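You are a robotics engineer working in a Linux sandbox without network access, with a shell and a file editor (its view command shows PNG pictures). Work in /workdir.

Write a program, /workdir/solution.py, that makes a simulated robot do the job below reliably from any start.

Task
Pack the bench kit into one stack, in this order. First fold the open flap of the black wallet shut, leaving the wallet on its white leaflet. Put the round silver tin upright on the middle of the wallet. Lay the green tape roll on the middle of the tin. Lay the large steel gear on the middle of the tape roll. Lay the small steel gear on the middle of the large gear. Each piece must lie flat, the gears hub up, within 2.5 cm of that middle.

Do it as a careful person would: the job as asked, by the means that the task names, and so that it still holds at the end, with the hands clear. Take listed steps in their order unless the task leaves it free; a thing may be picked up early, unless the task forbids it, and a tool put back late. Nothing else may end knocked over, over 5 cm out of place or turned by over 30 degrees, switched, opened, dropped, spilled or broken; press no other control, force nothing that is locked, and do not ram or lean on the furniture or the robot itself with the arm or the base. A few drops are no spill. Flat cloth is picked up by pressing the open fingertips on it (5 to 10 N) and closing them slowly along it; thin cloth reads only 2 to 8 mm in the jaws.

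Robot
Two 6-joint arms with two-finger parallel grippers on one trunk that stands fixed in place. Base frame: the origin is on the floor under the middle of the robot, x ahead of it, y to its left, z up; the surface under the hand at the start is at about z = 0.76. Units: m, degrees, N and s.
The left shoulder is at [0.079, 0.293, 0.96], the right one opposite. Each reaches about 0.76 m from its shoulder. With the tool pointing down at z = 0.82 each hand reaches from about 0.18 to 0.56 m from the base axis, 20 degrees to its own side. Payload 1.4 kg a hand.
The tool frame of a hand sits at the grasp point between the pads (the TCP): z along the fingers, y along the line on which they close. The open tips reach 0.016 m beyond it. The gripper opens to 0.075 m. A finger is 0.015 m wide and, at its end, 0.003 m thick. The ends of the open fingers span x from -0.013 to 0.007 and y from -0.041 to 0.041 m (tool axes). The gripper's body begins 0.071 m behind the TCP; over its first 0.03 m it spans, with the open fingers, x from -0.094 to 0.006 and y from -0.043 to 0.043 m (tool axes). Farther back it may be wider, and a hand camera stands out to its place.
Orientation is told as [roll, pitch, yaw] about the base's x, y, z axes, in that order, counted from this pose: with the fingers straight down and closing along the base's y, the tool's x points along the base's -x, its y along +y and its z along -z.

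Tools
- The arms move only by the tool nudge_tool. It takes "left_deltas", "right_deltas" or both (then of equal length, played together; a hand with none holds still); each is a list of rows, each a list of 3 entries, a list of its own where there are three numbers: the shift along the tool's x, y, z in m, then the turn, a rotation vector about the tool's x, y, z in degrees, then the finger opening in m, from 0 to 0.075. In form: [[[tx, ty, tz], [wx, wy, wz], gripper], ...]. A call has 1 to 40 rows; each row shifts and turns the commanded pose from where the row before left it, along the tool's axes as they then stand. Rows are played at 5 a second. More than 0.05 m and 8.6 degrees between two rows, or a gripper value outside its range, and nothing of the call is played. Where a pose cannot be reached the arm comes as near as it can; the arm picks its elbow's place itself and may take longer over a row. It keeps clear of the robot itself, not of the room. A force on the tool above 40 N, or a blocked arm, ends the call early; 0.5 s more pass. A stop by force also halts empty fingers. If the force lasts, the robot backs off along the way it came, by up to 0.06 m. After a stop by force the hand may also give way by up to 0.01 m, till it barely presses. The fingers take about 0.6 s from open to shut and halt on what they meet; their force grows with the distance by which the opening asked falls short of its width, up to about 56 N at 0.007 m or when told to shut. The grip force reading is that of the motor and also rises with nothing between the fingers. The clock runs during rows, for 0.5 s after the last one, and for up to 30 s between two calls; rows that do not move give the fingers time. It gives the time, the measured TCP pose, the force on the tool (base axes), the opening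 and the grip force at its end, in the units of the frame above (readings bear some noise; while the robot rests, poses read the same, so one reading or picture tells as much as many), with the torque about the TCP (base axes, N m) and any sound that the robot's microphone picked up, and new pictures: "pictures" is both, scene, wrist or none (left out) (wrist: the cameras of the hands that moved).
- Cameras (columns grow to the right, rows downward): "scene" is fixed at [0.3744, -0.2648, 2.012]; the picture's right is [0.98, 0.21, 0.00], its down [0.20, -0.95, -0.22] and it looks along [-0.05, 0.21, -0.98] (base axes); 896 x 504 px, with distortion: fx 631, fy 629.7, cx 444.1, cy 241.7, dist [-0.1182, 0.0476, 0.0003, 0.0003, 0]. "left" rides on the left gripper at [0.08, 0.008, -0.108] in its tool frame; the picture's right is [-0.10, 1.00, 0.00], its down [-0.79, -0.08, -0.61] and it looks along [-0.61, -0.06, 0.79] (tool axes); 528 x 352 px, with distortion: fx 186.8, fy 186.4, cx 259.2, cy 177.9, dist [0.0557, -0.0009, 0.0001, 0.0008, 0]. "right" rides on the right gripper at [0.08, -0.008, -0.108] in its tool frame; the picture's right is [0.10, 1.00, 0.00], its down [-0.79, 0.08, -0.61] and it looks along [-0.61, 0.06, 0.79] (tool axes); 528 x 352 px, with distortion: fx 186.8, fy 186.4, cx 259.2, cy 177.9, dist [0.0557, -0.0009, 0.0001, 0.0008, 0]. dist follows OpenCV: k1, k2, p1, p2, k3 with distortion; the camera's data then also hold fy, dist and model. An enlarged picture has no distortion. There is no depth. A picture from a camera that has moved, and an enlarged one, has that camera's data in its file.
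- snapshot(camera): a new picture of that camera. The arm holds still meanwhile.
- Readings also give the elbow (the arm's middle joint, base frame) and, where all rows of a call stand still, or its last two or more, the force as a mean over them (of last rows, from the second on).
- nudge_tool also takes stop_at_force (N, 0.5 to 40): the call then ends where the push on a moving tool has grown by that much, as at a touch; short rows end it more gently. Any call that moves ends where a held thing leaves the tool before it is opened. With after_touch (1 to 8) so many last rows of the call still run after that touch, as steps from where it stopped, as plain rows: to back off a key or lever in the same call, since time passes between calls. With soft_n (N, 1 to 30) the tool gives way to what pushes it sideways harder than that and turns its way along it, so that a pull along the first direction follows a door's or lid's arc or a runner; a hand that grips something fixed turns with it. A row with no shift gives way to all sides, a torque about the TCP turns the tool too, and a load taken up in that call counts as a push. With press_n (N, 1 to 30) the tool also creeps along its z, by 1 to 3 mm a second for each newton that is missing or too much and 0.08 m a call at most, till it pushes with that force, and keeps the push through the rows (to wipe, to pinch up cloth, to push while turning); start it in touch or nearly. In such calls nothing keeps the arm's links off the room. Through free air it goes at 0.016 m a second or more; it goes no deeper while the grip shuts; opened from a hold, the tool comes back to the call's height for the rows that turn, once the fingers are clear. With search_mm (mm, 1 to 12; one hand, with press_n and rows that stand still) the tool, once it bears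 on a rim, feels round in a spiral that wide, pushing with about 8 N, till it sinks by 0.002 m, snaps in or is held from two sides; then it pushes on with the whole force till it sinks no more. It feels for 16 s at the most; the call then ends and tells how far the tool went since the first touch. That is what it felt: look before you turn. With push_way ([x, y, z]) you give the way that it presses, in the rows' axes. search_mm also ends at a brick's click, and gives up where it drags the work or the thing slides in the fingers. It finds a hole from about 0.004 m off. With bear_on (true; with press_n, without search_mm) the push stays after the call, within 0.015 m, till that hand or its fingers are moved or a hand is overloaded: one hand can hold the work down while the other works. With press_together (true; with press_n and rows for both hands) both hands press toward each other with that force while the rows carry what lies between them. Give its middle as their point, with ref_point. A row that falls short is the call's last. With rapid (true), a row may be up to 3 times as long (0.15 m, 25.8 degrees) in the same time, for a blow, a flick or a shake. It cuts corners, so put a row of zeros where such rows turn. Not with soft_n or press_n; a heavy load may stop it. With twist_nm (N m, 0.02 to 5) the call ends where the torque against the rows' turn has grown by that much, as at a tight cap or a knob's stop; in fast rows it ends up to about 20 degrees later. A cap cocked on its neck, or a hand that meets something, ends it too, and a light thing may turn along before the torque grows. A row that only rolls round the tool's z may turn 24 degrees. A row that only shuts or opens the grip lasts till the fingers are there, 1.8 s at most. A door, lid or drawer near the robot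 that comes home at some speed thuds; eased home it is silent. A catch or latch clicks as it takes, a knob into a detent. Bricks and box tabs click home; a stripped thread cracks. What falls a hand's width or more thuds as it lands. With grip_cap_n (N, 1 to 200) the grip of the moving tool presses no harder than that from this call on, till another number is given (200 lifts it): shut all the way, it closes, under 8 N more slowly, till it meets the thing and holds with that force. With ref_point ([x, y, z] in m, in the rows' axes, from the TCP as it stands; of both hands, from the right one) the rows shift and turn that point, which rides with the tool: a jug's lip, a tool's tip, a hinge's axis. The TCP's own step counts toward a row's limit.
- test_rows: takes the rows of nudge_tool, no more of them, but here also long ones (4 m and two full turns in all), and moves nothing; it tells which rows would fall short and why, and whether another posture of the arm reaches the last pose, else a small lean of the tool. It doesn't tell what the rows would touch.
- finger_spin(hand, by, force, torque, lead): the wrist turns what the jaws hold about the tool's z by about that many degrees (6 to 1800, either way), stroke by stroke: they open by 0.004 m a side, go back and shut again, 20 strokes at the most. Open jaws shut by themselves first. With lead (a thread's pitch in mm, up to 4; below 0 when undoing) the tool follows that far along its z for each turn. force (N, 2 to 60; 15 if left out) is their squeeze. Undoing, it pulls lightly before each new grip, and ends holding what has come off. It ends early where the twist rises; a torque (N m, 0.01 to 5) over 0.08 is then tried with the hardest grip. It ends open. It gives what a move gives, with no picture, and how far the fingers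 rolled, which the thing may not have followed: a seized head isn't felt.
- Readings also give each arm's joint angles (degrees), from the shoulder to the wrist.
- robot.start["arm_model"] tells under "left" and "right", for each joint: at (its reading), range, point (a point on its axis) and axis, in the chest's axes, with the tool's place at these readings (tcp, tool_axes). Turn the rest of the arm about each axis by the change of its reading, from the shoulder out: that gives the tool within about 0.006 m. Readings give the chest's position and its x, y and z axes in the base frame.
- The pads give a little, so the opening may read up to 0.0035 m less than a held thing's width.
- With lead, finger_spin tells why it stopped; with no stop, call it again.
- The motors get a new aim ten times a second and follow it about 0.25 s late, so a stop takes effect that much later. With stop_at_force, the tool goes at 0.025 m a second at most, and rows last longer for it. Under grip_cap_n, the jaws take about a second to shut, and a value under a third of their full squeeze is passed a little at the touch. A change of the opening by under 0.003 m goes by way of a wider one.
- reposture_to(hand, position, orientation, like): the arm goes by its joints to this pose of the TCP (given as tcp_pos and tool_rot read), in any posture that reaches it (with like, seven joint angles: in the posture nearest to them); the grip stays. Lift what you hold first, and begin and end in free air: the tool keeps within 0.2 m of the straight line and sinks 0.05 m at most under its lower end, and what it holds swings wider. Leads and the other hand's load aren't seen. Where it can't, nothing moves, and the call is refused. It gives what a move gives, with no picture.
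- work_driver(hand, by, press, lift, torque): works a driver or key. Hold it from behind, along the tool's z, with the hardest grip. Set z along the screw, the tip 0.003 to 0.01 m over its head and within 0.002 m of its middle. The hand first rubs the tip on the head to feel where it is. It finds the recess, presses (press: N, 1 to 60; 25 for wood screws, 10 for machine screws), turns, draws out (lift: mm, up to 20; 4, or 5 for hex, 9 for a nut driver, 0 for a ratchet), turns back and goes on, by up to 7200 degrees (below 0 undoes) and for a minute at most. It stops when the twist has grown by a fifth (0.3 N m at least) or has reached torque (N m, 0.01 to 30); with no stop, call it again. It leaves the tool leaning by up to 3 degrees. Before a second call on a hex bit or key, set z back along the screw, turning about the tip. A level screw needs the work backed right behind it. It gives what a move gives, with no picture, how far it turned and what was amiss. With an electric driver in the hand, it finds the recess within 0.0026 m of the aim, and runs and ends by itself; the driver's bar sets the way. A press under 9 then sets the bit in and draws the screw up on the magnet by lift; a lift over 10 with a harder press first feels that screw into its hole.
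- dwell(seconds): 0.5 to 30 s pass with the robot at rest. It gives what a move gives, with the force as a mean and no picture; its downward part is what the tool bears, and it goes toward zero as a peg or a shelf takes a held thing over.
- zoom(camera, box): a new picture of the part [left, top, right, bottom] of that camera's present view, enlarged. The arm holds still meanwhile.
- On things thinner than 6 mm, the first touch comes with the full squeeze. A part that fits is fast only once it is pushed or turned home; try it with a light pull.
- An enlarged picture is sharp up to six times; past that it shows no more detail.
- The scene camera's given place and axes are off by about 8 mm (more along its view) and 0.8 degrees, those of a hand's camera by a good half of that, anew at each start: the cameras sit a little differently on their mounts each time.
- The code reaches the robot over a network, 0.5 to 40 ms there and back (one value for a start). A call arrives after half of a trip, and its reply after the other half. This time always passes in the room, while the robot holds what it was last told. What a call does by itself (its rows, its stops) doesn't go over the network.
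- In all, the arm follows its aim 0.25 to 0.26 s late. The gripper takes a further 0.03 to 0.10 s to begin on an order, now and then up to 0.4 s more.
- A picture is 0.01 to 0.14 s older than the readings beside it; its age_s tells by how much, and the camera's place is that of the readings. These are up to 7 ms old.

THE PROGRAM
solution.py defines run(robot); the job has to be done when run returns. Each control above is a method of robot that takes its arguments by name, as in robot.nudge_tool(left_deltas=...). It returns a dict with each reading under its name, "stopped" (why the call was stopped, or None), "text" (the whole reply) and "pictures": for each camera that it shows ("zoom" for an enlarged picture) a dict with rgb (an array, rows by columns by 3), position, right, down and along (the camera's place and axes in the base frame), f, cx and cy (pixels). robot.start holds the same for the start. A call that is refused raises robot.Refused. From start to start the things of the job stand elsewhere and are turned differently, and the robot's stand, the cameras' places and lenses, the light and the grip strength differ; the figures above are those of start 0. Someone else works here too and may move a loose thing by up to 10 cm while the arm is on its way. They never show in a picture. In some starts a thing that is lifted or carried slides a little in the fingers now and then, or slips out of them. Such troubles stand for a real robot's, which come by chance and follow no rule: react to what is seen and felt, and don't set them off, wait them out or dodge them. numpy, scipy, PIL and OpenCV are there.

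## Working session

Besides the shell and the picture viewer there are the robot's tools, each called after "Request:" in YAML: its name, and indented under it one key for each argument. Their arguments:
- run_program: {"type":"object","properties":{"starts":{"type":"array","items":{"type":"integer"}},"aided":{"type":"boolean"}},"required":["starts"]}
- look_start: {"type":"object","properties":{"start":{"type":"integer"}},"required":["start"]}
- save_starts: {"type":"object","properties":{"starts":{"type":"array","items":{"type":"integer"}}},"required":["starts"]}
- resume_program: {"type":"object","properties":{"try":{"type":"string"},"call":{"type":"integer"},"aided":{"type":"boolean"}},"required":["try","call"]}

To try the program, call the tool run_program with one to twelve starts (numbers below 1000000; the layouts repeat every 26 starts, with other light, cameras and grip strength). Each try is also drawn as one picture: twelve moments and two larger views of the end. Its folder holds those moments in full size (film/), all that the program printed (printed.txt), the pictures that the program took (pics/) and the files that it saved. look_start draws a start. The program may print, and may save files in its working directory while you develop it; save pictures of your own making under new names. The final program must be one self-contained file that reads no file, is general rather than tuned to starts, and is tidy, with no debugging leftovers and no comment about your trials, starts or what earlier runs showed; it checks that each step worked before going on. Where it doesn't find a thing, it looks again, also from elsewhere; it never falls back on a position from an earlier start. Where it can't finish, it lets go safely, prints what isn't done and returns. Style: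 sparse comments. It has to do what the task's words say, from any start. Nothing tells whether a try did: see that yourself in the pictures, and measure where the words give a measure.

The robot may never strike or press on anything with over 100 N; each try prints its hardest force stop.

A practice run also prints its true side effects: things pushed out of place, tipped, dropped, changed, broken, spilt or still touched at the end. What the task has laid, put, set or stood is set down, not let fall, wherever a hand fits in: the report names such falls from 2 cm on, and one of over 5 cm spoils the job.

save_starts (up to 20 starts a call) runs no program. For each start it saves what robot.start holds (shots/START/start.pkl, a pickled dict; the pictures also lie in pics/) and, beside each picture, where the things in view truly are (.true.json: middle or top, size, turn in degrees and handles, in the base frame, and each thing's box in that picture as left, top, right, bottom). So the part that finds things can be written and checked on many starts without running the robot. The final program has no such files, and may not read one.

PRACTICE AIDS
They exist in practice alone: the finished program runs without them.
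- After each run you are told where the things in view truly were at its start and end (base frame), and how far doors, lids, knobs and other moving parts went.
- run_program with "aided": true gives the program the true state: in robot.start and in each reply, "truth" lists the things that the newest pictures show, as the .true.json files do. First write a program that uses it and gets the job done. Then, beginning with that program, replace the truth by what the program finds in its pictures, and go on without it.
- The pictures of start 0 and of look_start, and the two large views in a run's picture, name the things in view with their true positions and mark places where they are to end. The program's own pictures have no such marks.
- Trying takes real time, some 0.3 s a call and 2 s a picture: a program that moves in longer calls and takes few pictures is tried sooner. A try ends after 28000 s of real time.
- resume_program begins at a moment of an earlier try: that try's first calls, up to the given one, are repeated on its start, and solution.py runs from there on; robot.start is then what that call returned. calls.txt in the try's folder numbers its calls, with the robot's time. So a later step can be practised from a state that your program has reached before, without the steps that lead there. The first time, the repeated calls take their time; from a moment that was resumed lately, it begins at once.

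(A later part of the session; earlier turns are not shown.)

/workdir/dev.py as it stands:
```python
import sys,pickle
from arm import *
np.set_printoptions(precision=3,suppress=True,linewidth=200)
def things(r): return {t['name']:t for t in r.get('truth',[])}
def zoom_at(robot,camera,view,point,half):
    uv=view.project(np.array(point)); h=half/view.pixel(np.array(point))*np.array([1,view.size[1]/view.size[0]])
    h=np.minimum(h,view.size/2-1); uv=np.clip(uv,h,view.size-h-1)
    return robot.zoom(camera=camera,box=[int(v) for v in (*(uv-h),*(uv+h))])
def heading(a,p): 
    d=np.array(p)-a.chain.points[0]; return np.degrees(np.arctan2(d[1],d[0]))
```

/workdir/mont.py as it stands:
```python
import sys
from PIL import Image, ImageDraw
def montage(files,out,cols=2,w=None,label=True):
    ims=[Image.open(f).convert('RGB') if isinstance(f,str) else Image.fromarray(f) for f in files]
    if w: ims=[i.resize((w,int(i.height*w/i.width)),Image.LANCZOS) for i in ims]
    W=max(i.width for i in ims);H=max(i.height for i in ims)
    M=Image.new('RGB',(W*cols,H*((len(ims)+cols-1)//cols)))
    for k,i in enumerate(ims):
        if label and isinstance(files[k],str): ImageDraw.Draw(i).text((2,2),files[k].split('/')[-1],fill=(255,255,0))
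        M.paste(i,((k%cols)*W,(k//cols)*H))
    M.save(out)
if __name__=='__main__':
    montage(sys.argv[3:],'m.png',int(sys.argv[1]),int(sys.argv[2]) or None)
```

Request:
run_program:
  starts: [17,6,3,24]
  aided: true

```text
start 17: the program ran to its end; ended at 66 s after 38 calls; force stops 0; side effects: wallet is still touched; end block is still touched; end block lead is still touched; wallet flap does not stay where it was left; picture: runs/018_start17/film.png
truly, at the start (base frame, m): wallet flap middle [0.704, 0.08, 0.792], turned to 149.2 degrees (shut 0.0, open 175.0); grease tin middle [0.48, 0.2, 0.773], turned -90.0 degrees; wallet middle [0.601, 0.08, 0.767], turned 0.0 degrees; insulating tape middle [0.424, -0.013, 0.769], turned -135.0 degrees; grease tin lid middle [0.48, 0.2, 0.784], turned -90.0 degrees; large spur gear middle [0.465, -0.206, 0.768], turned -170.0 degrees; small spur gear middle [0.49, 0.076, 0.768], turned 28.0 degrees; parts leaflet middle [0.598, 0.095, 0.762], its own corners [[0.515, 0.024, 0.76], [0.527, 0.022, 0.761], [0.538, 0.177, 0.763], [0.528, 0.18, 0.76]], 52% lying open; motor lead middle [0.617, 0.256, 0.766]; pinion middle [0.643, 0.221, 0.79], turned to -0.0 degrees (shut 0.0, open 360.0); five-way motor plug middle [0.612, 0.284, 0.764], turned -13.0 degrees; brass-pinion round stepper motor middle [0.642, 0.223, 0.771], turned -146.0 degrees; tester power key middle [0.614, -0.2, 0.814], slid to -0.0 (shut 0.0, open 0.002); hollow-ended pulley middle [0.638, 0.299, 0.79], turned to 0.0 degrees (shut 0.0, open 360.0); tester run key middle [0.614, -0.231, 0.814], slid to -0.0 (shut 0.0, open 0.002); ferrite-lead round stepper motor middle [0.64, 0.299, 0.77], turned -91.0 degrees
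truly, at the end (base frame, m): wallet flap middle [0.718, 0.083, 0.796], turned to 147.7 degrees (shut 0.0, open 175.0); grease tin middle [0.48, 0.2, 0.773], turned -90.0 degrees; wallet middle [0.616, 0.081, 0.765], turned 1.0 degrees; insulating tape middle [0.424, -0.013, 0.769], turned -135.0 degrees; grease tin lid middle [0.48, 0.2, 0.784], turned -90.0 degrees; large spur gear middle [0.465, -0.206, 0.768], turned -170.0 degrees; small spur gear middle [0.49, 0.076, 0.768], turned 28.0 degrees; thick guide rod middle [0.738, 0.133, 0.765], turned -91.0 degrees; thick guide rod middle [0.728, 0.14, 0.765], turned -91.0 degrees; parts leaflet middle [0.614, 0.097, 0.762], its own corners [[0.533, 0.024, 0.76], [0.544, 0.022, 0.761], [0.552, 0.177, 0.763], [0.543, 0.18, 0.76]], 51% lying open; end-stop lever middle [0.694, 0.141, 0.784], turned to -0.0 degrees (shut 0.0, open 8.0); end-stop block middle [0.708, 0.154, 0.777], turned -93.0 degrees; limit switch middle [0.77, 0.118, 0.763], turned -96.0 degrees; thin guide rod middle [0.747, 0.089, 0.764], turned -91.0 degrees; limit switch middle [0.769, 0.136, 0.763], turned -90.0 degrees; thin guide rod middle [0.756, 0.086, 0.764], turned -91.0 degrees
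truly, parts that move: wallet flap turns from 0 (shut) to 175 (open) degrees: 149.2 at the start, 145.8 to 149.2 on the way, 147.7 at the end; pinion turns from 0 (shut) to 360 (open) degrees: -0 at the start, -0 to -0 on the way, -0 at the end; tester power key slides from 0 (shut) to 2 (open) mm: -0 at the start, -0 to -0 on the way, -0 at the end; hollow-ended pulley turns from 0 (shut) to 360 (open) degrees: 0 at the start, 0 to 0 on the way, 0 at the end; tester run key slides from 0 (shut) to 2 (open) mm: -0 at the start, -0 to -0 on the way, -0 at the end; tester ohm key slides from 0 (shut) to 2 (open) mm: -0 at the start, -0 to -0 on the way, -0 at the end; tester speed dial turns from 0 (shut) to 120 (open) degrees: 0 at the start, 0 to 0 on the way, 0 at the end; tester direction knob turns from 0 (shut) to 60 (open) degrees: 0 at the start, 0 to 0 on the way, 0 at the end

start 6: the program ran to its end; ended at 157 s after 123 calls; force stops 0; side effects: wallet was pushed out of place; booklet was pushed out of place; picture: runs/018_start6/film.png
truly, at the start (base frame, m): wallet flap middle [0.475, 0.541, 0.791], turned to 150.0 degrees (shut 0.0, open 175.0); grease tin middle [0.269, 0.481, 0.773], turned -45.0 degrees; wallet middle [0.437, 0.444, 0.767], turned 69.0 degrees; insulating tape middle [0.574, 0.136, 0.769], turned 38.0 degrees; grease tin lid middle [0.269, 0.481, 0.784], turned -45.0 degrees; large spur gear middle [0.488, 0.167, 0.768], turned 68.0 degrees; small spur gear middle [0.305, 0.249, 0.768], turned -149.0 degrees; five-way motor plug middle [0.302, 0.633, 0.764], turned 32.0 degrees; motor lead middle [0.326, 0.617, 0.766]; ferrite-lead round stepper motor middle [0.312, 0.664, 0.77], turned -46.0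 degrees; brushed motor middle [0.215, 0.737, 0.779], turned 136.0 degrees; pinion middle [0.369, 0.611, 0.79], turned to -0.0 degrees (shut 0.0, open 360.0); brass-pinion round stepper motor middle [0.368, 0.612, 0.771], turned -101.0 degrees; motor lead middle [0.329, 0.69, 0.771]; phase wire middle [0.168, 0.776, 0.767]; motor lead middle [0.299, 0.741, 0.771]
truly, at the end (base frame, m): wallet flap middle [0.428, 0.381, 0.775], turned to -0.0 degrees (shut 0.0, open 175.0); grease tin middle [0.269, 0.481, 0.773], turned -45.0 degrees; wallet middle [0.428, 0.381, 0.766], turned 79.0 degrees; insulating tape middle [0.574, 0.136, 0.769], turned 38.0 degrees; grease tin lid middle [0.269, 0.481, 0.784], turned -45.0 degrees; large spur gear middle [0.488, 0.167, 0.768], turned 68.0 degrees; small spur gear middle [0.305, 0.249, 0.768], turned -149.0 degrees; parts leaflet middle [0.414, 0.392, 0.764], its own corners [[0.468, 0.31, 0.76], [0.474, 0.303, 0.76], [0.323, 0.342, 0.761], [0.318, 0.355, 0.76]], 46% lying open; tester power key middle [0.646, 0.293, 0.814], slid to -0.0 (shut 0.0, open 0.002); end-stop block middle [0.461, 0.606, 0.773], turned -44.0 degrees; pinion middle [0.369, 0.611, 0.79], turned to -0.0 degrees (shut 0.0, open 360.0); tester speed dial middle [0.675, 0.308, 0.821], turned to 0.0 degrees (shut 0.0, open 120.0); brass-pinion round stepper motor middle [0.368, 0.612, 0.771], turned -101.0 degrees; tester run key middle [0.668, 0.271, 0.814], slid to -0.0 (shut 0.0, open 0.002); thin guide rod middle [0.536, 0.591, 0.764], turned -46.0 degrees; thick guide rod middle [0.486, 0.614, 0.765], turned -46.0 degrees
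truly, parts that move: wallet flap turns from 0 (shut) to 175 (open) degrees: 150 at the start, -0 to 150 on the way, -0 at the end; pinion turns from 0 (shut) to 360 (open) degrees: -0 at the start, -0 to -0 on the way, -0 at the end; hollow-ended pulley turns from 0 (shut) to 360 (open) degrees: 0 at the start, 0 to 0 on the way, 0 at the end; pinion turns from 0 (shut) to 360 (open) degrees: -0 at the start, -0 to -0 on the way, -0 at the end; pinion turns from 0 (shut) to 360 (open) degrees: -0 at the start, -0 to -0 on the way, -0 at the end; end-stop lever turns from 0 (shut) to 8 (open) degrees: -0 at the start, -0 to -0 on the way, -0 at the end; brass gear turns from 0 (shut) to 360 (open) degrees: 0 at the start, 0 to 0 on the way, 0 at the end; motor bell turns from 0 (shut) to 360 (open) degrees: 0.1 at the start, 0.1 to 0.1 on the way, 0.1 at the end

start 3: the program ran to its end; ended at 20 s after 10 calls; force stops 0; side effects: none; picture: runs/018_start3/film.png
truly, at the start (base frame, m): wallet flap middle [0.626, -0.137, 0.792], turned to 149.6 degrees (shut 0.0, open 175.0); grease tin middle [0.48, 0.15, 0.773], turned -90.0 degrees; wallet middle [0.605, -0.036, 0.767], turned -78.0 degrees; insulating tape middle [0.401, -0.175, 0.769], turned -116.0 degrees; grease tin lid middle [0.48, 0.15, 0.784], turned -90.0 degrees; large spur gear middle [0.538, -0.272, 0.768], turned -172.0 degrees; small spur gear middle [0.455, 0.016, 0.768], turned -171.0 degrees; motor lead middle [0.617, 0.206, 0.766]; pinion middle [0.643, 0.171, 0.79], turned to -0.0 degrees (shut 0.0, open 360.0); five-way motor plug middle [0.612, 0.234, 0.764], turned -13.0 degrees; brass-pinion round stepper motor middle [0.642, 0.172, 0.771], turned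 -146.0 degrees; parts leaflet middle [0.619, -0.03, 0.762], its own corners [[0.532, 0.036, 0.76], [0.533, 0.024, 0.761], [0.686, 0.046, 0.763], [0.687, 0.056, 0.76]], 52% lying open; hollow-ended pulley middle [0.638, 0.249, 0.79], turned to 0.0 degrees (shut 0.0, open 360.0); tester power key middle [0.614, -0.25, 0.814], slid to -0.0 (shut 0.0, open 0.002); tester run key middle [0.614, -0.281, 0.814], slid to -0.0 (shut 0.0, open 0.002); ferrite-lead round stepper motor middle [0.64, 0.249, 0.77], turned -91.0 degrees
truly, at the end (base frame, m): wallet flap middle [0.626, -0.137, 0.792], turned to 149.6 degrees (shut 0.0, open 175.0); grease tin middle [0.48, 0.15, 0.773], turned -90.0 degrees; wallet middle [0.605, -0.036, 0.767], turned -78.0 degrees; insulating tape middle [0.401, -0.175, 0.769], turned -116.0 degrees; grease tin lid middle [0.48, 0.15, 0.784], turned -90.0 degrees; large spur gear middle [0.538, -0.272, 0.768], turned -172.0 degrees; small spur gear middle [0.455, 0.016, 0.768], turned -171.0 degrees; tester power key middle [0.614, -0.25, 0.814], slid to -0.0 (shut 0.0, open 0.002); parts leaflet middle [0.619, -0.03, 0.762], its own corners [[0.532, 0.036, 0.76], [0.533, 0.024, 0.761], [0.686, 0.046, 0.763], [0.687, 0.056, 0.76]], 52% lying open; tester speed dial middle [0.645, -0.26, 0.821], turned to 0.0 degrees (shut 0.0, open 120.0); tester run key middle [0.614, -0.281, 0.814], slid to -0.0 (shut 0.0, open 0.002); stepper tester middle [0.65, -0.23, 0.786], turned -90.0 degrees; tester ohm key middle [0.614, -0.312, 0.814], slid to -0.0 (shut 0.0, open 0.002); tester direction knob middle [0.645, -0.308, 0.821], turned to 0.0 degrees (shut 0.0, open 60.0); thin guide rod middle [0.747, 0.039, 0.764], turned -91.0 degrees; thin guide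 rod middle [0.756, 0.035, 0.764], turned -91.0 degrees
truly, parts that move: wallet flap turns from 0 (shut) to 175 (open) degrees: 149.6 at the start, 149.6 to 149.6 on the way, 149.6 at the end; pinion turns from 0 (shut) to 360 (open) degrees: -0 at the start, -0 to -0 on the way, -0 at the end; hollow-ended pulley turns from 0 (shut) to 360 (open) degrees: 0 at the start, 0 to 0 on the way, 0 at the end; tester power key slides from 0 (shut) to 2 (open) mm: -0 at the start, -0 to -0 on the way, -0 at the end; tester run key slides from 0 (shut) to 2 (open) mm: -0 at the start, -0 to -0 on the way, -0 at the end; pinion turns from 0 (shut) to 360 (open) degrees: -0 at the start, -0 to -0 on the way, -0 at the end; pinion turns from 0 (shut) to 360 (open) degrees: -0 at the start, -0 to -0 on the way, -0 at the end; tester speed dial turns from 0 (shut) to 120 (open) degrees: 0 at the start, 0 to 0 on the way, 0 at the end

start 24: the program ran to its end; ended at 196 s after 127 calls; force stops 0; side effects: none; picture: runs/018_start24/film.png
truly, at the start (base frame, m): wallet flap middle [0.514, 0.02, 0.792], turned to 149.2 degrees (shut 0.0, open 175.0); grease tin middle [0.48, 0.1, 0.773], turned -90.0 degrees; wallet middle [0.594, -0.045, 0.767], turned 141.0 degrees; insulating tape middle [0.426, -0.286, 0.769], turned 102.0 degrees; grease tin lid middle [0.48, 0.1, 0.784], turned -90.0 degrees; large spur gear middle [0.516, -0.252, 0.768], turned -78.0 degrees; small spur gear middle [0.413, -0.072, 0.768], turned -142.0 degrees; motor lead middle [0.617, 0.156, 0.766]; five-way motor plug middle [0.612, 0.184, 0.764], turned -13.0 degrees; parts leaflet middle [0.587, -0.059, 0.762], its own corners [[0.696, -0.056, 0.76], [0.688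, -0.047, 0.761], [0.582, -0.16, 0.763], [0.588, -0.169, 0.76]], 52% lying open; tester power key middle [0.614, -0.3, 0.814], slid to -0.0 (shut 0.0, open 0.002); pinion middle [0.643, 0.121, 0.79], turned to -0.0 degrees (shut 0.0, open 360.0); tester run key middle [0.614, -0.331, 0.814], slid to -0.0 (shut 0.0, open 0.002); brass-pinion round stepper motor middle [0.642, 0.122, 0.771], turned -146.0 degrees; hollow-ended pulley middle [0.638, 0.199, 0.79], turned to 0.0 degrees (shut 0.0, open 360.0); tester ohm key middle [0.614, -0.362, 0.814], slid to -0.0 (shut 0.0, open 0.002)
truly, at the end (base frame, m): wallet flap middle [0.608, -0.042, 0.776], turned to 0.5 degrees (shut 0.0, open 175.0); grease tin middle [0.48, 0.1, 0.773], turned -90.0 degrees; wallet middle [0.608, -0.041, 0.766], turned 154.0 degrees; insulating tape middle [0.426, -0.286, 0.769], turned 102.0 degrees; grease tin lid middle [0.48, 0.1, 0.784], turned -90.0 degrees; large spur gear middle [0.516, -0.252, 0.768], turned -78.0 degrees; small spur gear middle [0.413, -0.072, 0.768], turned -142.0 degrees; parts leaflet middle [0.593, -0.054, 0.764], its own corners [[0.687, -0.025, 0.76], [0.696, -0.024, 0.76], [0.615, -0.157, 0.765], [0.602, -0.156, 0.76]], 46% lying open; end-stop lever middle [0.689, 0.041, 0.777], turned to -0.0 degrees (shut 0.0, open 8.0); tester power key middle [0.614, -0.3, 0.814], slid to -0.0 (shut 0.0, open 0.002); end-stop block middle [0.704, 0.054, 0.773], turned -90.0 degrees; tester speed dial middle [0.645, -0.31, 0.821], turned to 0.0 degrees (shut 0.0, open 120.0); pinion middle [0.643, 0.121, 0.79], turned to -0.0 degrees (shut 0.0, open 360.0); thin guide rod middle [0.747, -0.011, 0.764], turned -91.0 degrees; thick guide rod middle [0.727, 0.04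, 0.765], turned -91.0 degrees; tester run key middle [0.614, -0.331, 0.814], slid to -0.0 (shut 0.0, open 0.002)
truly, parts that move: wallet flap turns from 0 (shut) to 175 (open) degrees: 149.2 at the start, -0 to 149.2 on the way, 0.5 at the end; tester power key slides from 0 (shut) to 2 (open) mm: -0 at the start, -0 to -0 on the way, -0 at the end; pinion turns from 0 (shut) to 360 (open) degrees: -0 at the start, -0 to -0 on the way, -0 at the end; tester run key slides from 0 (shut) to 2 (open) mm: -0 at the start, -0 to -0 on the way, -0 at the end; hollow-ended pulley turns from 0 (shut) to 360 (open) degrees: 0 at the start, 0 to 0 on the way, 0 at the end; tester ohm key slides from 0 (shut) to 2 (open) mm: -0 at the start, -0 to -0 on the way, -0 at the end; vice screw bar turns from 0 (shut) to 200 (open) degrees: 0 at the start, 0 to 0 on the way, 0 at the end; vice jaw slides from 0 (shut) to 80 (open) mm: 0 at the start, 0 to 0 on the way, 0 at the end
```

```bash
cd /workdir && for s in 17 6 3 24; do echo == $s; grep -v '^  File\|^    [a-z~^]\|^     *[~^]' runs/018_start$s/log.txt; done; python3 mont.py 4 440 runs/018_start17/d*.png runs/018_start3/d*.png runs/018_start6/d0[1-8].png runs/018_start24/d0[3,5,8,9].png
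```

```text
== 17
fingers left 0.9941 [-0.0026 -0.0011  0.0018]
fingers right 0.9958 [-0.0034 -0.0004  0.0094]
scene wallet 0.9096 [0.6763 0.0683 0.7711] 157.0 0.989
wallet left 0.9298 [0.6685 0.0804 0.7684] 151.0 [-1.9019 -0.3216  3.7393]
{'side': 'left', 'turned': -20, 'tilt': 69, 'spin': 50, 'across': -0.03, 'slant': np.float64(1.51), 'gap': 21, 'room': 3, 'low': 14, 'risk': 52.2} (15, 40, -90, -0.018, 30) 75.0
wallet right 0.8118 [0.6557 0.0798 0.7686] 154.0 [ 2.6768 -1.6807  0.7789]
hold [ 0.0023  0.002  -0.0026] [-2.9 -1.9  3.4]
wallet left 0.0 [0.6817 0.0734 0.7684] 151.0 [ 0.  0. -5.]
Traceback (most recent call last):
arm.Failed: the left arm was stopped: None

== 6
fingers left 0.8902 [-0.0006  0.0034 -0.0011]
fingers right 0.9929 [-0.0016 -0.0009  0.0016]
scene wallet 0.8499 [0.4496 0.4943 0.771 ] 169.0 0.9981
wallet left 0.881 [0.4569 0.4871 0.7783] 162.0 [-5.1383 -0.9814  1.9555]
{'side': 'left', 'turned': -50, 'tilt': 62, 'spin': 70, 'across': -0.03, 'slant': np.float64(0.49), 'gap': 47, 'room': 28, 'low': 13, 'risk': 52.6} None 162.0
wallet left 0.3844 [0.4585 0.4976 0.7772] 159.0 [-0.774  -0.1386  1.6848]
   TRUE [0.437, 0.444, 0.767] 69.0 150.0
under [-0.0018  0.0002  0.0014] [0.1 1.6 0.7]
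   TRUE [0.437, 0.444, 0.767] 69.0 150.0
   TRUE [0.434, 0.385, 0.766] 85.0 79.2
scene wallet 0.9857 [0.4321 0.4385 0.771 ] 75.0 0.9764
wallet left 0.9778 [0.4393 0.4367 0.7679] 80.0 [-2.7251  0.2573  1.6349]
{'side': 'left', 'turned': -80, 'tilt': 46, 'spin': 50, 'across': 0.022, 'slant': np.float64(0.1), 'gap': 47, 'room': 21, 'low': 35, 'risk': 0.1} None 80.0
wallet left 0.965 [0.4382 0.4608 0.7685] 71.0 [ 2.2927 -0.3762  1.4691]
   TRUE [0.434, 0.385, 0.766] 85.0 79.3
under [-0.      0.0002  0.0004] [-4.4 -3.6  0. ]
   TRUE [0.434, 0.385, 0.766] 85.0 79.3
   TRUE [0.434, 0.386, 0.766] 80.0 36.6
scene wallet 0.9462 [0.4201 0.3354 0.771 ] 96.0 0.9328
wallet left 0.7002 [0.4221 0.3339 0.772 ] 9.0 [-0.6326  0.8054  2.3691]
pressed [ 0.0016 -0.0018 -0.0013] [-1.1 -0.1  5.6]
scene wallet 0.9495 [0.4355 0.4353 0.771 ] 75.0 0.9686
wallet left 0.9936 [0.4483 0.435  0.7598] 5.0 [-1.9665 -0.5331  2.5425]
pressed [0.005  0.0025 0.011 ] [0.3 0.7 5.4]
scene wallet 0.947 [0.4329 0.4345 0.771 ] 74.0 0.9756
wallet left 0.9921 [0.4453 0.4342 0.7599] 5.0 [-2.0203 -0.4516  2.8117]
pressed [-0.0007  0.0017  0.0107] [-1.8 -0.4  8.5]
Traceback (most recent call last):
arm.Failed: the wallet's flap is not shut

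== 3
fingers left 0.9957 [0.0002 0.0018 0.0069]
fingers right 0.9949 [ 0.0056 -0.0046 -0.0023]
scene wallet 0.8558 [ 0.6191 -0.0895  0.7712] 167.0 0.8997
wallet right 0.9968 [ 0.6339 -0.0741  0.7633] 0.0 [-1.0323 -0.8575  1.5584]
== 24
fingers left 0.99 [-0.0019 -0.0008  0.0032]
fingers right 0.9918 [0.0077 0.001  0.0028]
scene wallet 0.9913 [ 0.5556 -0.0279  0.7711] 154.0 0.7424
wallet right 0.9182 [ 0.55   -0.0032  0.7725] 149.0 [ 3.651   1.1587 -0.257 ]
{'side': 'left', 'turned': 0, 'tilt': 69, 'spin': -90, 'across': -0.022, 'slant': np.float64(0.03), 'gap': 39, 'room': 25, 'low': 35, 'risk': 4.7} (15, 40, -45, 0, 27) 75.0
hold [0.0038 0.002  0.0002] [-2.5 -0.4  4.2]
wallet left 0.4254 [ 0.5361 -0.0018  0.7692] 143.0 [-0.1898 -0.9291 -5.4519]
   TRUE [0.591, -0.035, 0.765] 145.0 146.3
under [ 0.0011 -0.001   0.0015] [ 1.2 -2.1 -1.2]
   TRUE [0.592, -0.034, 0.765] 146.0 143.9
   TRUE [0.596, -0.038, 0.766] 149.0 91.8
   TRUE [0.603, -0.04, 0.766] 152.0 52.3
scene wallet 0.9896 [ 0.5583 -0.0307  0.771 ] 47.0 0.6982
wallet right 0.9505 [ 0.5769 -0.0267  0.7652] 62.0 [-2.7436 -3.0514 -1.5956]
{'side': 'left', 'turned': 0, 'tilt': 54, 'spin': 70, 'across': 0, 'slant': np.float64(0.07), 'gap': 45, 'room': 13, 'low': 35, 'risk': 0.2} (15, 40, -90, 0.018, 27) 62.0
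hold [0.0021 0.0024 0.0031] [-5.4 -1.1  2. ]
wallet left 0.737 [ 0.566  -0.0205  0.7632] 59.0 [-0.9397 -0.4709 -1.1824]
   TRUE [0.605, -0.038, 0.766] 154.0 56.3
under [0.001  0.     0.0013] [ 4.2 -2.4 -0.6]
   TRUE [0.605, -0.038, 0.766] 154.0 56.4
   TRUE [0.605, -0.038, 0.766] 154.0 56.4
   TRUE [0.609, -0.041, 0.766] 154.0 26.1
scene wallet 0.8359 [ 0.5648 -0.034   0.771 ] 74.0 0.7243
wallet right 0.983 [ 0.5743 -0.0229  0.7602] 32.0 [-1.6617 -0.3698  0.2683]
pressed [0.0018 0.003  0.0139] [-5.  -0.4  3.8]
scene wallet 0.8686 [ 0.564  -0.0349  0.771 ] 62.0 0.7378
wallet right 0.9682 [ 0.5679 -0.0177  0.7695] 0.0 [ 0.5695 -0.6942 -0.2385]
```

View /workdir/m.png

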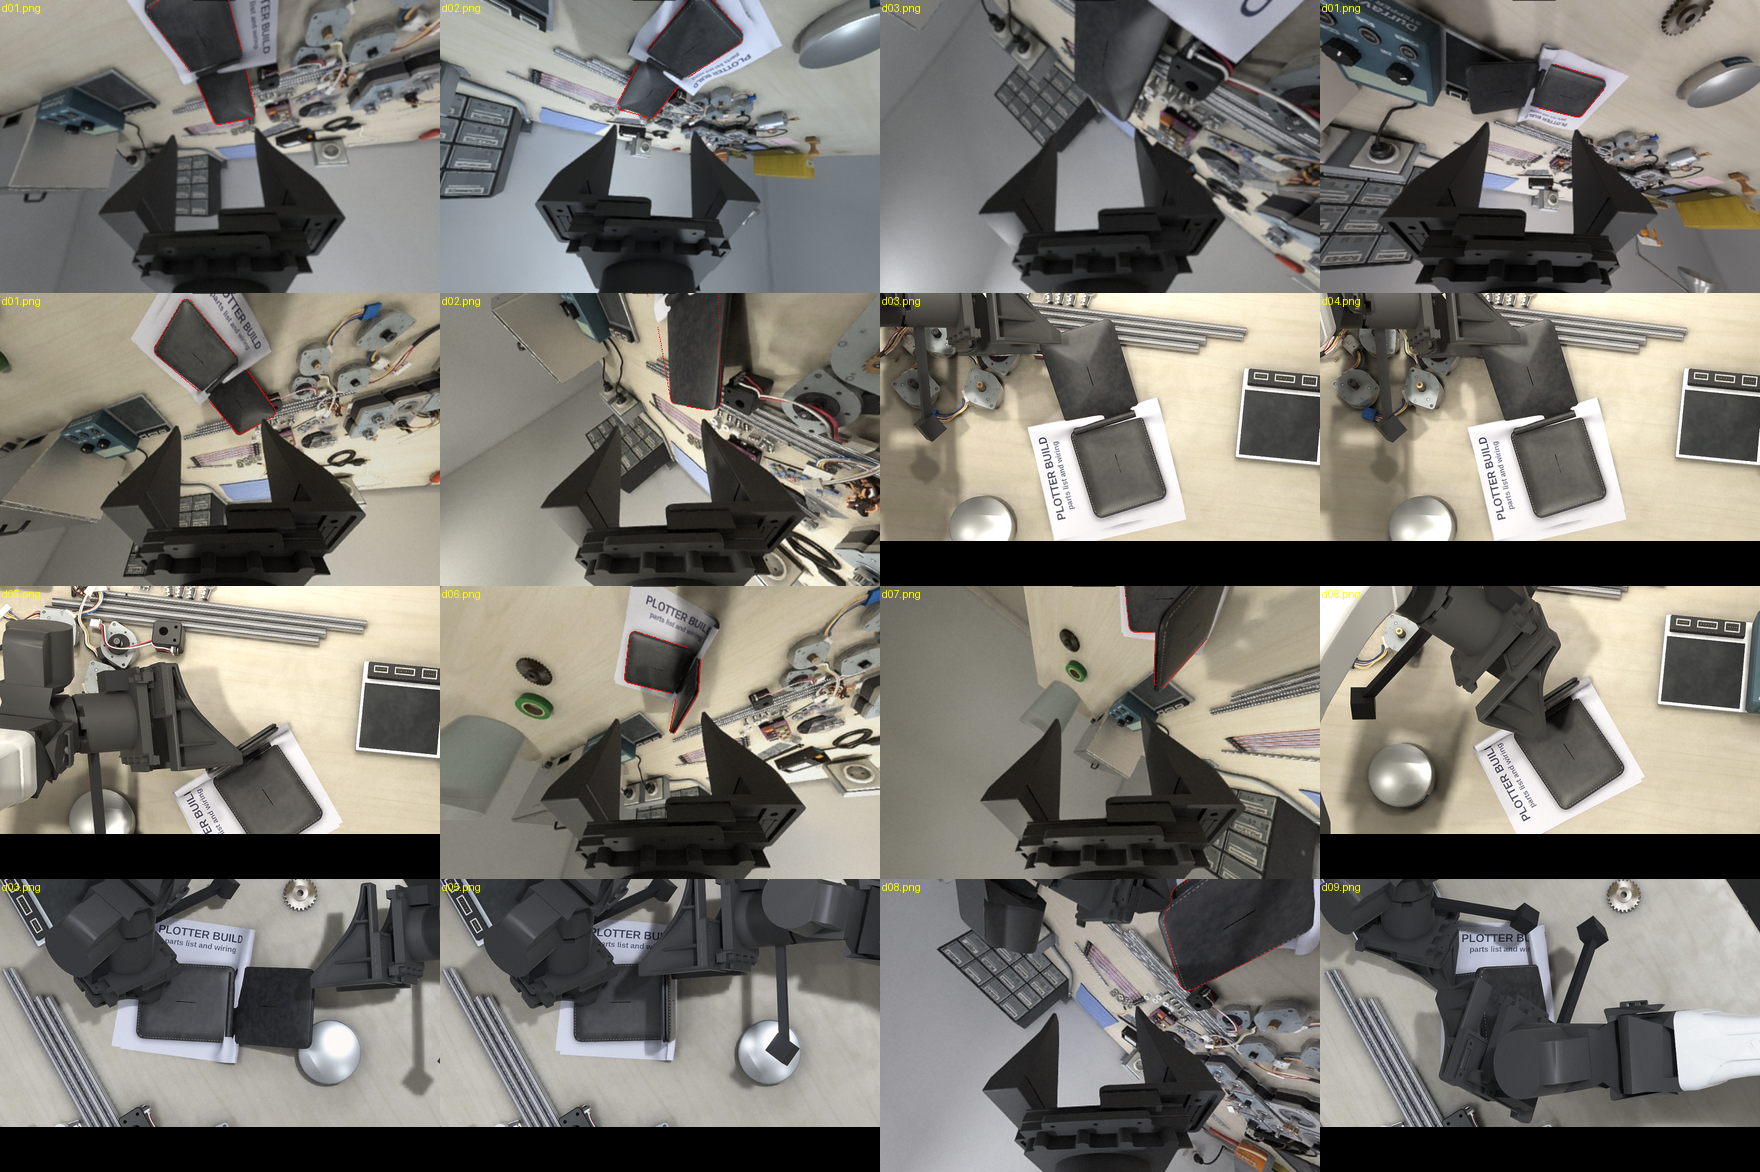

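```bash
cd /workdir && cat > t_q.py <<'E'
from wal import *
from dev import things
from t_fit import draw
from mont import montage
import pickle
ims=[]
for r in ('010','011','012'):
    D=pickle.load(open(f'runs/{r}_start0/data.pkl','rb'))
    for s,z in D:
        T=things(s);print(r,T['wallet flap']['now'],T['wallet flap']['pivot'],T['wallet']['centre'],T['wallet']['size'],T['wallet']['tilt'],T['wallet']['foot_top_z'],T['wallet flap']['centre'])
        ims.append((255*(z['pictures']['zoom']['rgb']/255.)**.6).astype(np.uint8))
print(len(ims),ims[0].shape);montage(ims[:6],'m.png',3,600)
E
python3 t_q.py
```

```text
010 149.8 [0.55, 0.03, 0.77] [0.545, -0.023, 0.767] [0.11, 0.088, 0.009] 2 [0.761, 0.774] [0.555, 0.08, 0.791]
010 149.8 [0.55, 0.03, 0.77] [0.545, -0.023, 0.767] [0.11, 0.088, 0.009] 2 [0.761, 0.774] [0.555, 0.08, 0.791]
010 149.8 [0.55, 0.03, 0.77] [0.545, -0.023, 0.767] [0.11, 0.088, 0.009] 2 [0.761, 0.774] [0.555, 0.08, 0.791]
010 145.5 [0.559, 0.026, 0.77] [0.551, -0.028, 0.766] [0.11, 0.088, 0.009] 1 [0.761, 0.772] [0.566, 0.073, 0.796]
010 145.5 [0.559, 0.026, 0.77] [0.551, -0.028, 0.766] [0.11, 0.088, 0.009] 1 [0.761, 0.772] [0.566, 0.073, 0.796]
010 145.5 [0.559, 0.026, 0.77] [0.551, -0.028, 0.766] [0.11, 0.088, 0.009] 1 [0.761, 0.772] [0.566, 0.073, 0.796]
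011 3.3 [0.553, -0.009, 0.773] [0.562, -0.062, 0.766] [0.11, 0.088, 0.009] 1 [0.76, 0.772] [0.562, -0.062, 0.779]
011 3.3 [0.553, -0.009, 0.773] [0.562, -0.062, 0.766] [0.11, 0.088, 0.009] 1 [0.76, 0.772] [0.562, -0.062, 0.779]
011 3.3 [0.553, -0.009, 0.773] [0.562, -0.062, 0.766] [0.11, 0.088, 0.009] 1 [0.76, 0.772] [0.562, -0.062, 0.779]
012 32.0 [0.554, 0.046, 0.771] [0.566, -0.006, 0.766] [0.11, 0.088, 0.009] 1 [0.76, 0.771] [0.564, 0.004, 0.803]
012 -0.0 [0.56, 0.043, 0.772] [0.571, -0.009, 0.766] [0.11, 0.088, 0.009] 1 [0.76, 0.772] [0.571, -0.01, 0.776]
012 -0.0 [0.56, 0.043, 0.772] [0.571, -0.009, 0.766] [0.11, 0.088, 0.009] 1 [0.76, 0.772] [0.571, -0.01, 0.776]
12 (354, 528, 3)
```

View /workdir/m.png

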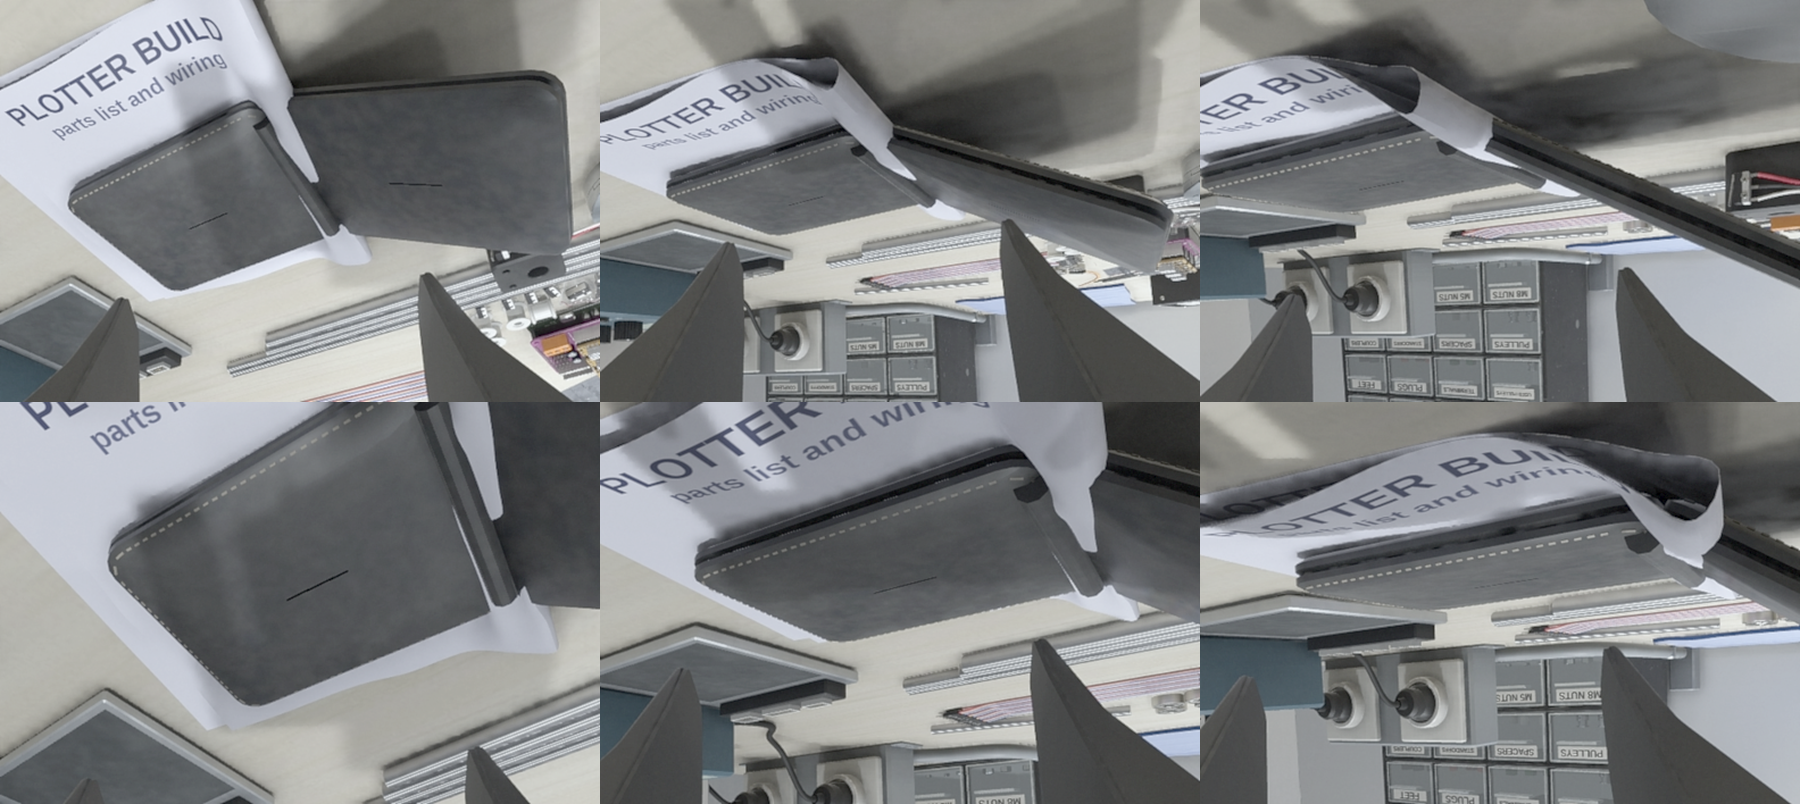

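```bash
cd /workdir && ls -la && wc -l *.py
```

```text
total 44824
drwxr-xr-x  7 agent agent     4096 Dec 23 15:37 .
drwxr-xr-x 22 root  root      4096 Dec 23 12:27 ..
drwxr-xr-x  2 agent agent     4096 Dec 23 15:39 __pycache__
-rw-r--r--  1 agent agent      309 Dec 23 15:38 a.txt
-rw-r--r--  1 agent agent     9525 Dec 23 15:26 arm.py
-rw-r--r--  1 agent agent      318 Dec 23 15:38 b.txt
-rw-r--r--  1 agent agent      556 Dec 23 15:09 dev.py
-rw-r--r--  1 agent agent 40586597 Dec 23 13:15 fits.pkl
-rw-r--r--  1 agent agent     8981 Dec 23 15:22 fold.py
-rwxr-xr-x  1 agent agent      264 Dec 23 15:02 last.sh
-rw-r--r--  1 agent agent     5822 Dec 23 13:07 lib0.py
-rw-r--r--  1 agent agent  1733801 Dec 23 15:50 m.png
-rw-r--r--  1 agent agent  1683819 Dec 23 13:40 m1.png
-rw-r--r--  1 agent agent  1692936 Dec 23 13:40 m2.png
-rw-r--r--  1 agent agent      704 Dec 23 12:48 mont.py
drwxr-xr-x  2 agent agent     4096 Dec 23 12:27 pics
-rw-r--r--  1 agent agent      713 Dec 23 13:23 plot.py
drwxr-xr-x 35 agent agent     4096 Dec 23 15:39 runs
drwxr-xr-x 42 agent agent     4096 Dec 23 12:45 shots
-rw-r--r--  1 agent agent      390 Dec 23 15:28 solution.py
-rw-r--r--  1 agent agent     2115 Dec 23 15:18 srch.py
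drwxr-xr-x  3 agent agent     4096 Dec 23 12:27 start0
-rw-r--r--  1 agent agent      633 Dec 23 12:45 summ.py
-rw-r--r--  1 agent agent      415 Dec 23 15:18 t_c.py
-rw-r--r--  1 agent agent      364 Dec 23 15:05 t_crop.py
-rw-r--r--  1 agent agent     1146 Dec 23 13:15 t_dim.py
-rw-r--r--  1 agent agent      943 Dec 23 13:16 t_fing.py
-rw-r--r--  1 agent agent     1431 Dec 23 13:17 t_fing2.py
-rw-r--r--  1 agent agent     1208 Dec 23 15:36 t_fit.py
-rw-r--r--  1 agent agent      788 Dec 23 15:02 t_hand.py
-rw-r--r--  1 agent agent     1463 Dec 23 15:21 t_plan.py
-rw-r--r--  1 agent agent      553 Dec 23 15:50 t_q.py
-rw-r--r--  1 agent agent      626 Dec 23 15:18 t_srch.py
-rw-r--r--  1 agent agent      386 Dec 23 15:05 t_tab.py
-rw-r--r--  1 agent agent     1437 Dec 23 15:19 t_wal.py
-rw-r--r--  1 agent agent      616 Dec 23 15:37 t_wal2.py
-rw-r--r--  1 agent agent     8594 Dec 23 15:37 task.py
-rw-r--r--  1 agent agent    16235 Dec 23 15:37 vis.py
-rw-r--r--  1 agent agent     5973 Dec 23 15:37 wal.py
  209 arm.py
   10 dev.py
  169 fold.py
  106 lib0.py
   13 mont.py
    9 plot.py
   12 solution.py
   44 srch.py
   10 summ.py
   11 t_c.py
    9 t_crop.py
   25 t_dim.py
   18 t_fing.py
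   35 t_fing2.py
   26 t_fit.py
   15 t_hand.py
   26 t_plan.py
   12 t_q.py
   12 t_srch.py
    5 t_tab.py
   23 t_wal.py
   10 t_wal2.py
  194 task.py
  354 vis.py
  123 wal.py
 1480 total
```

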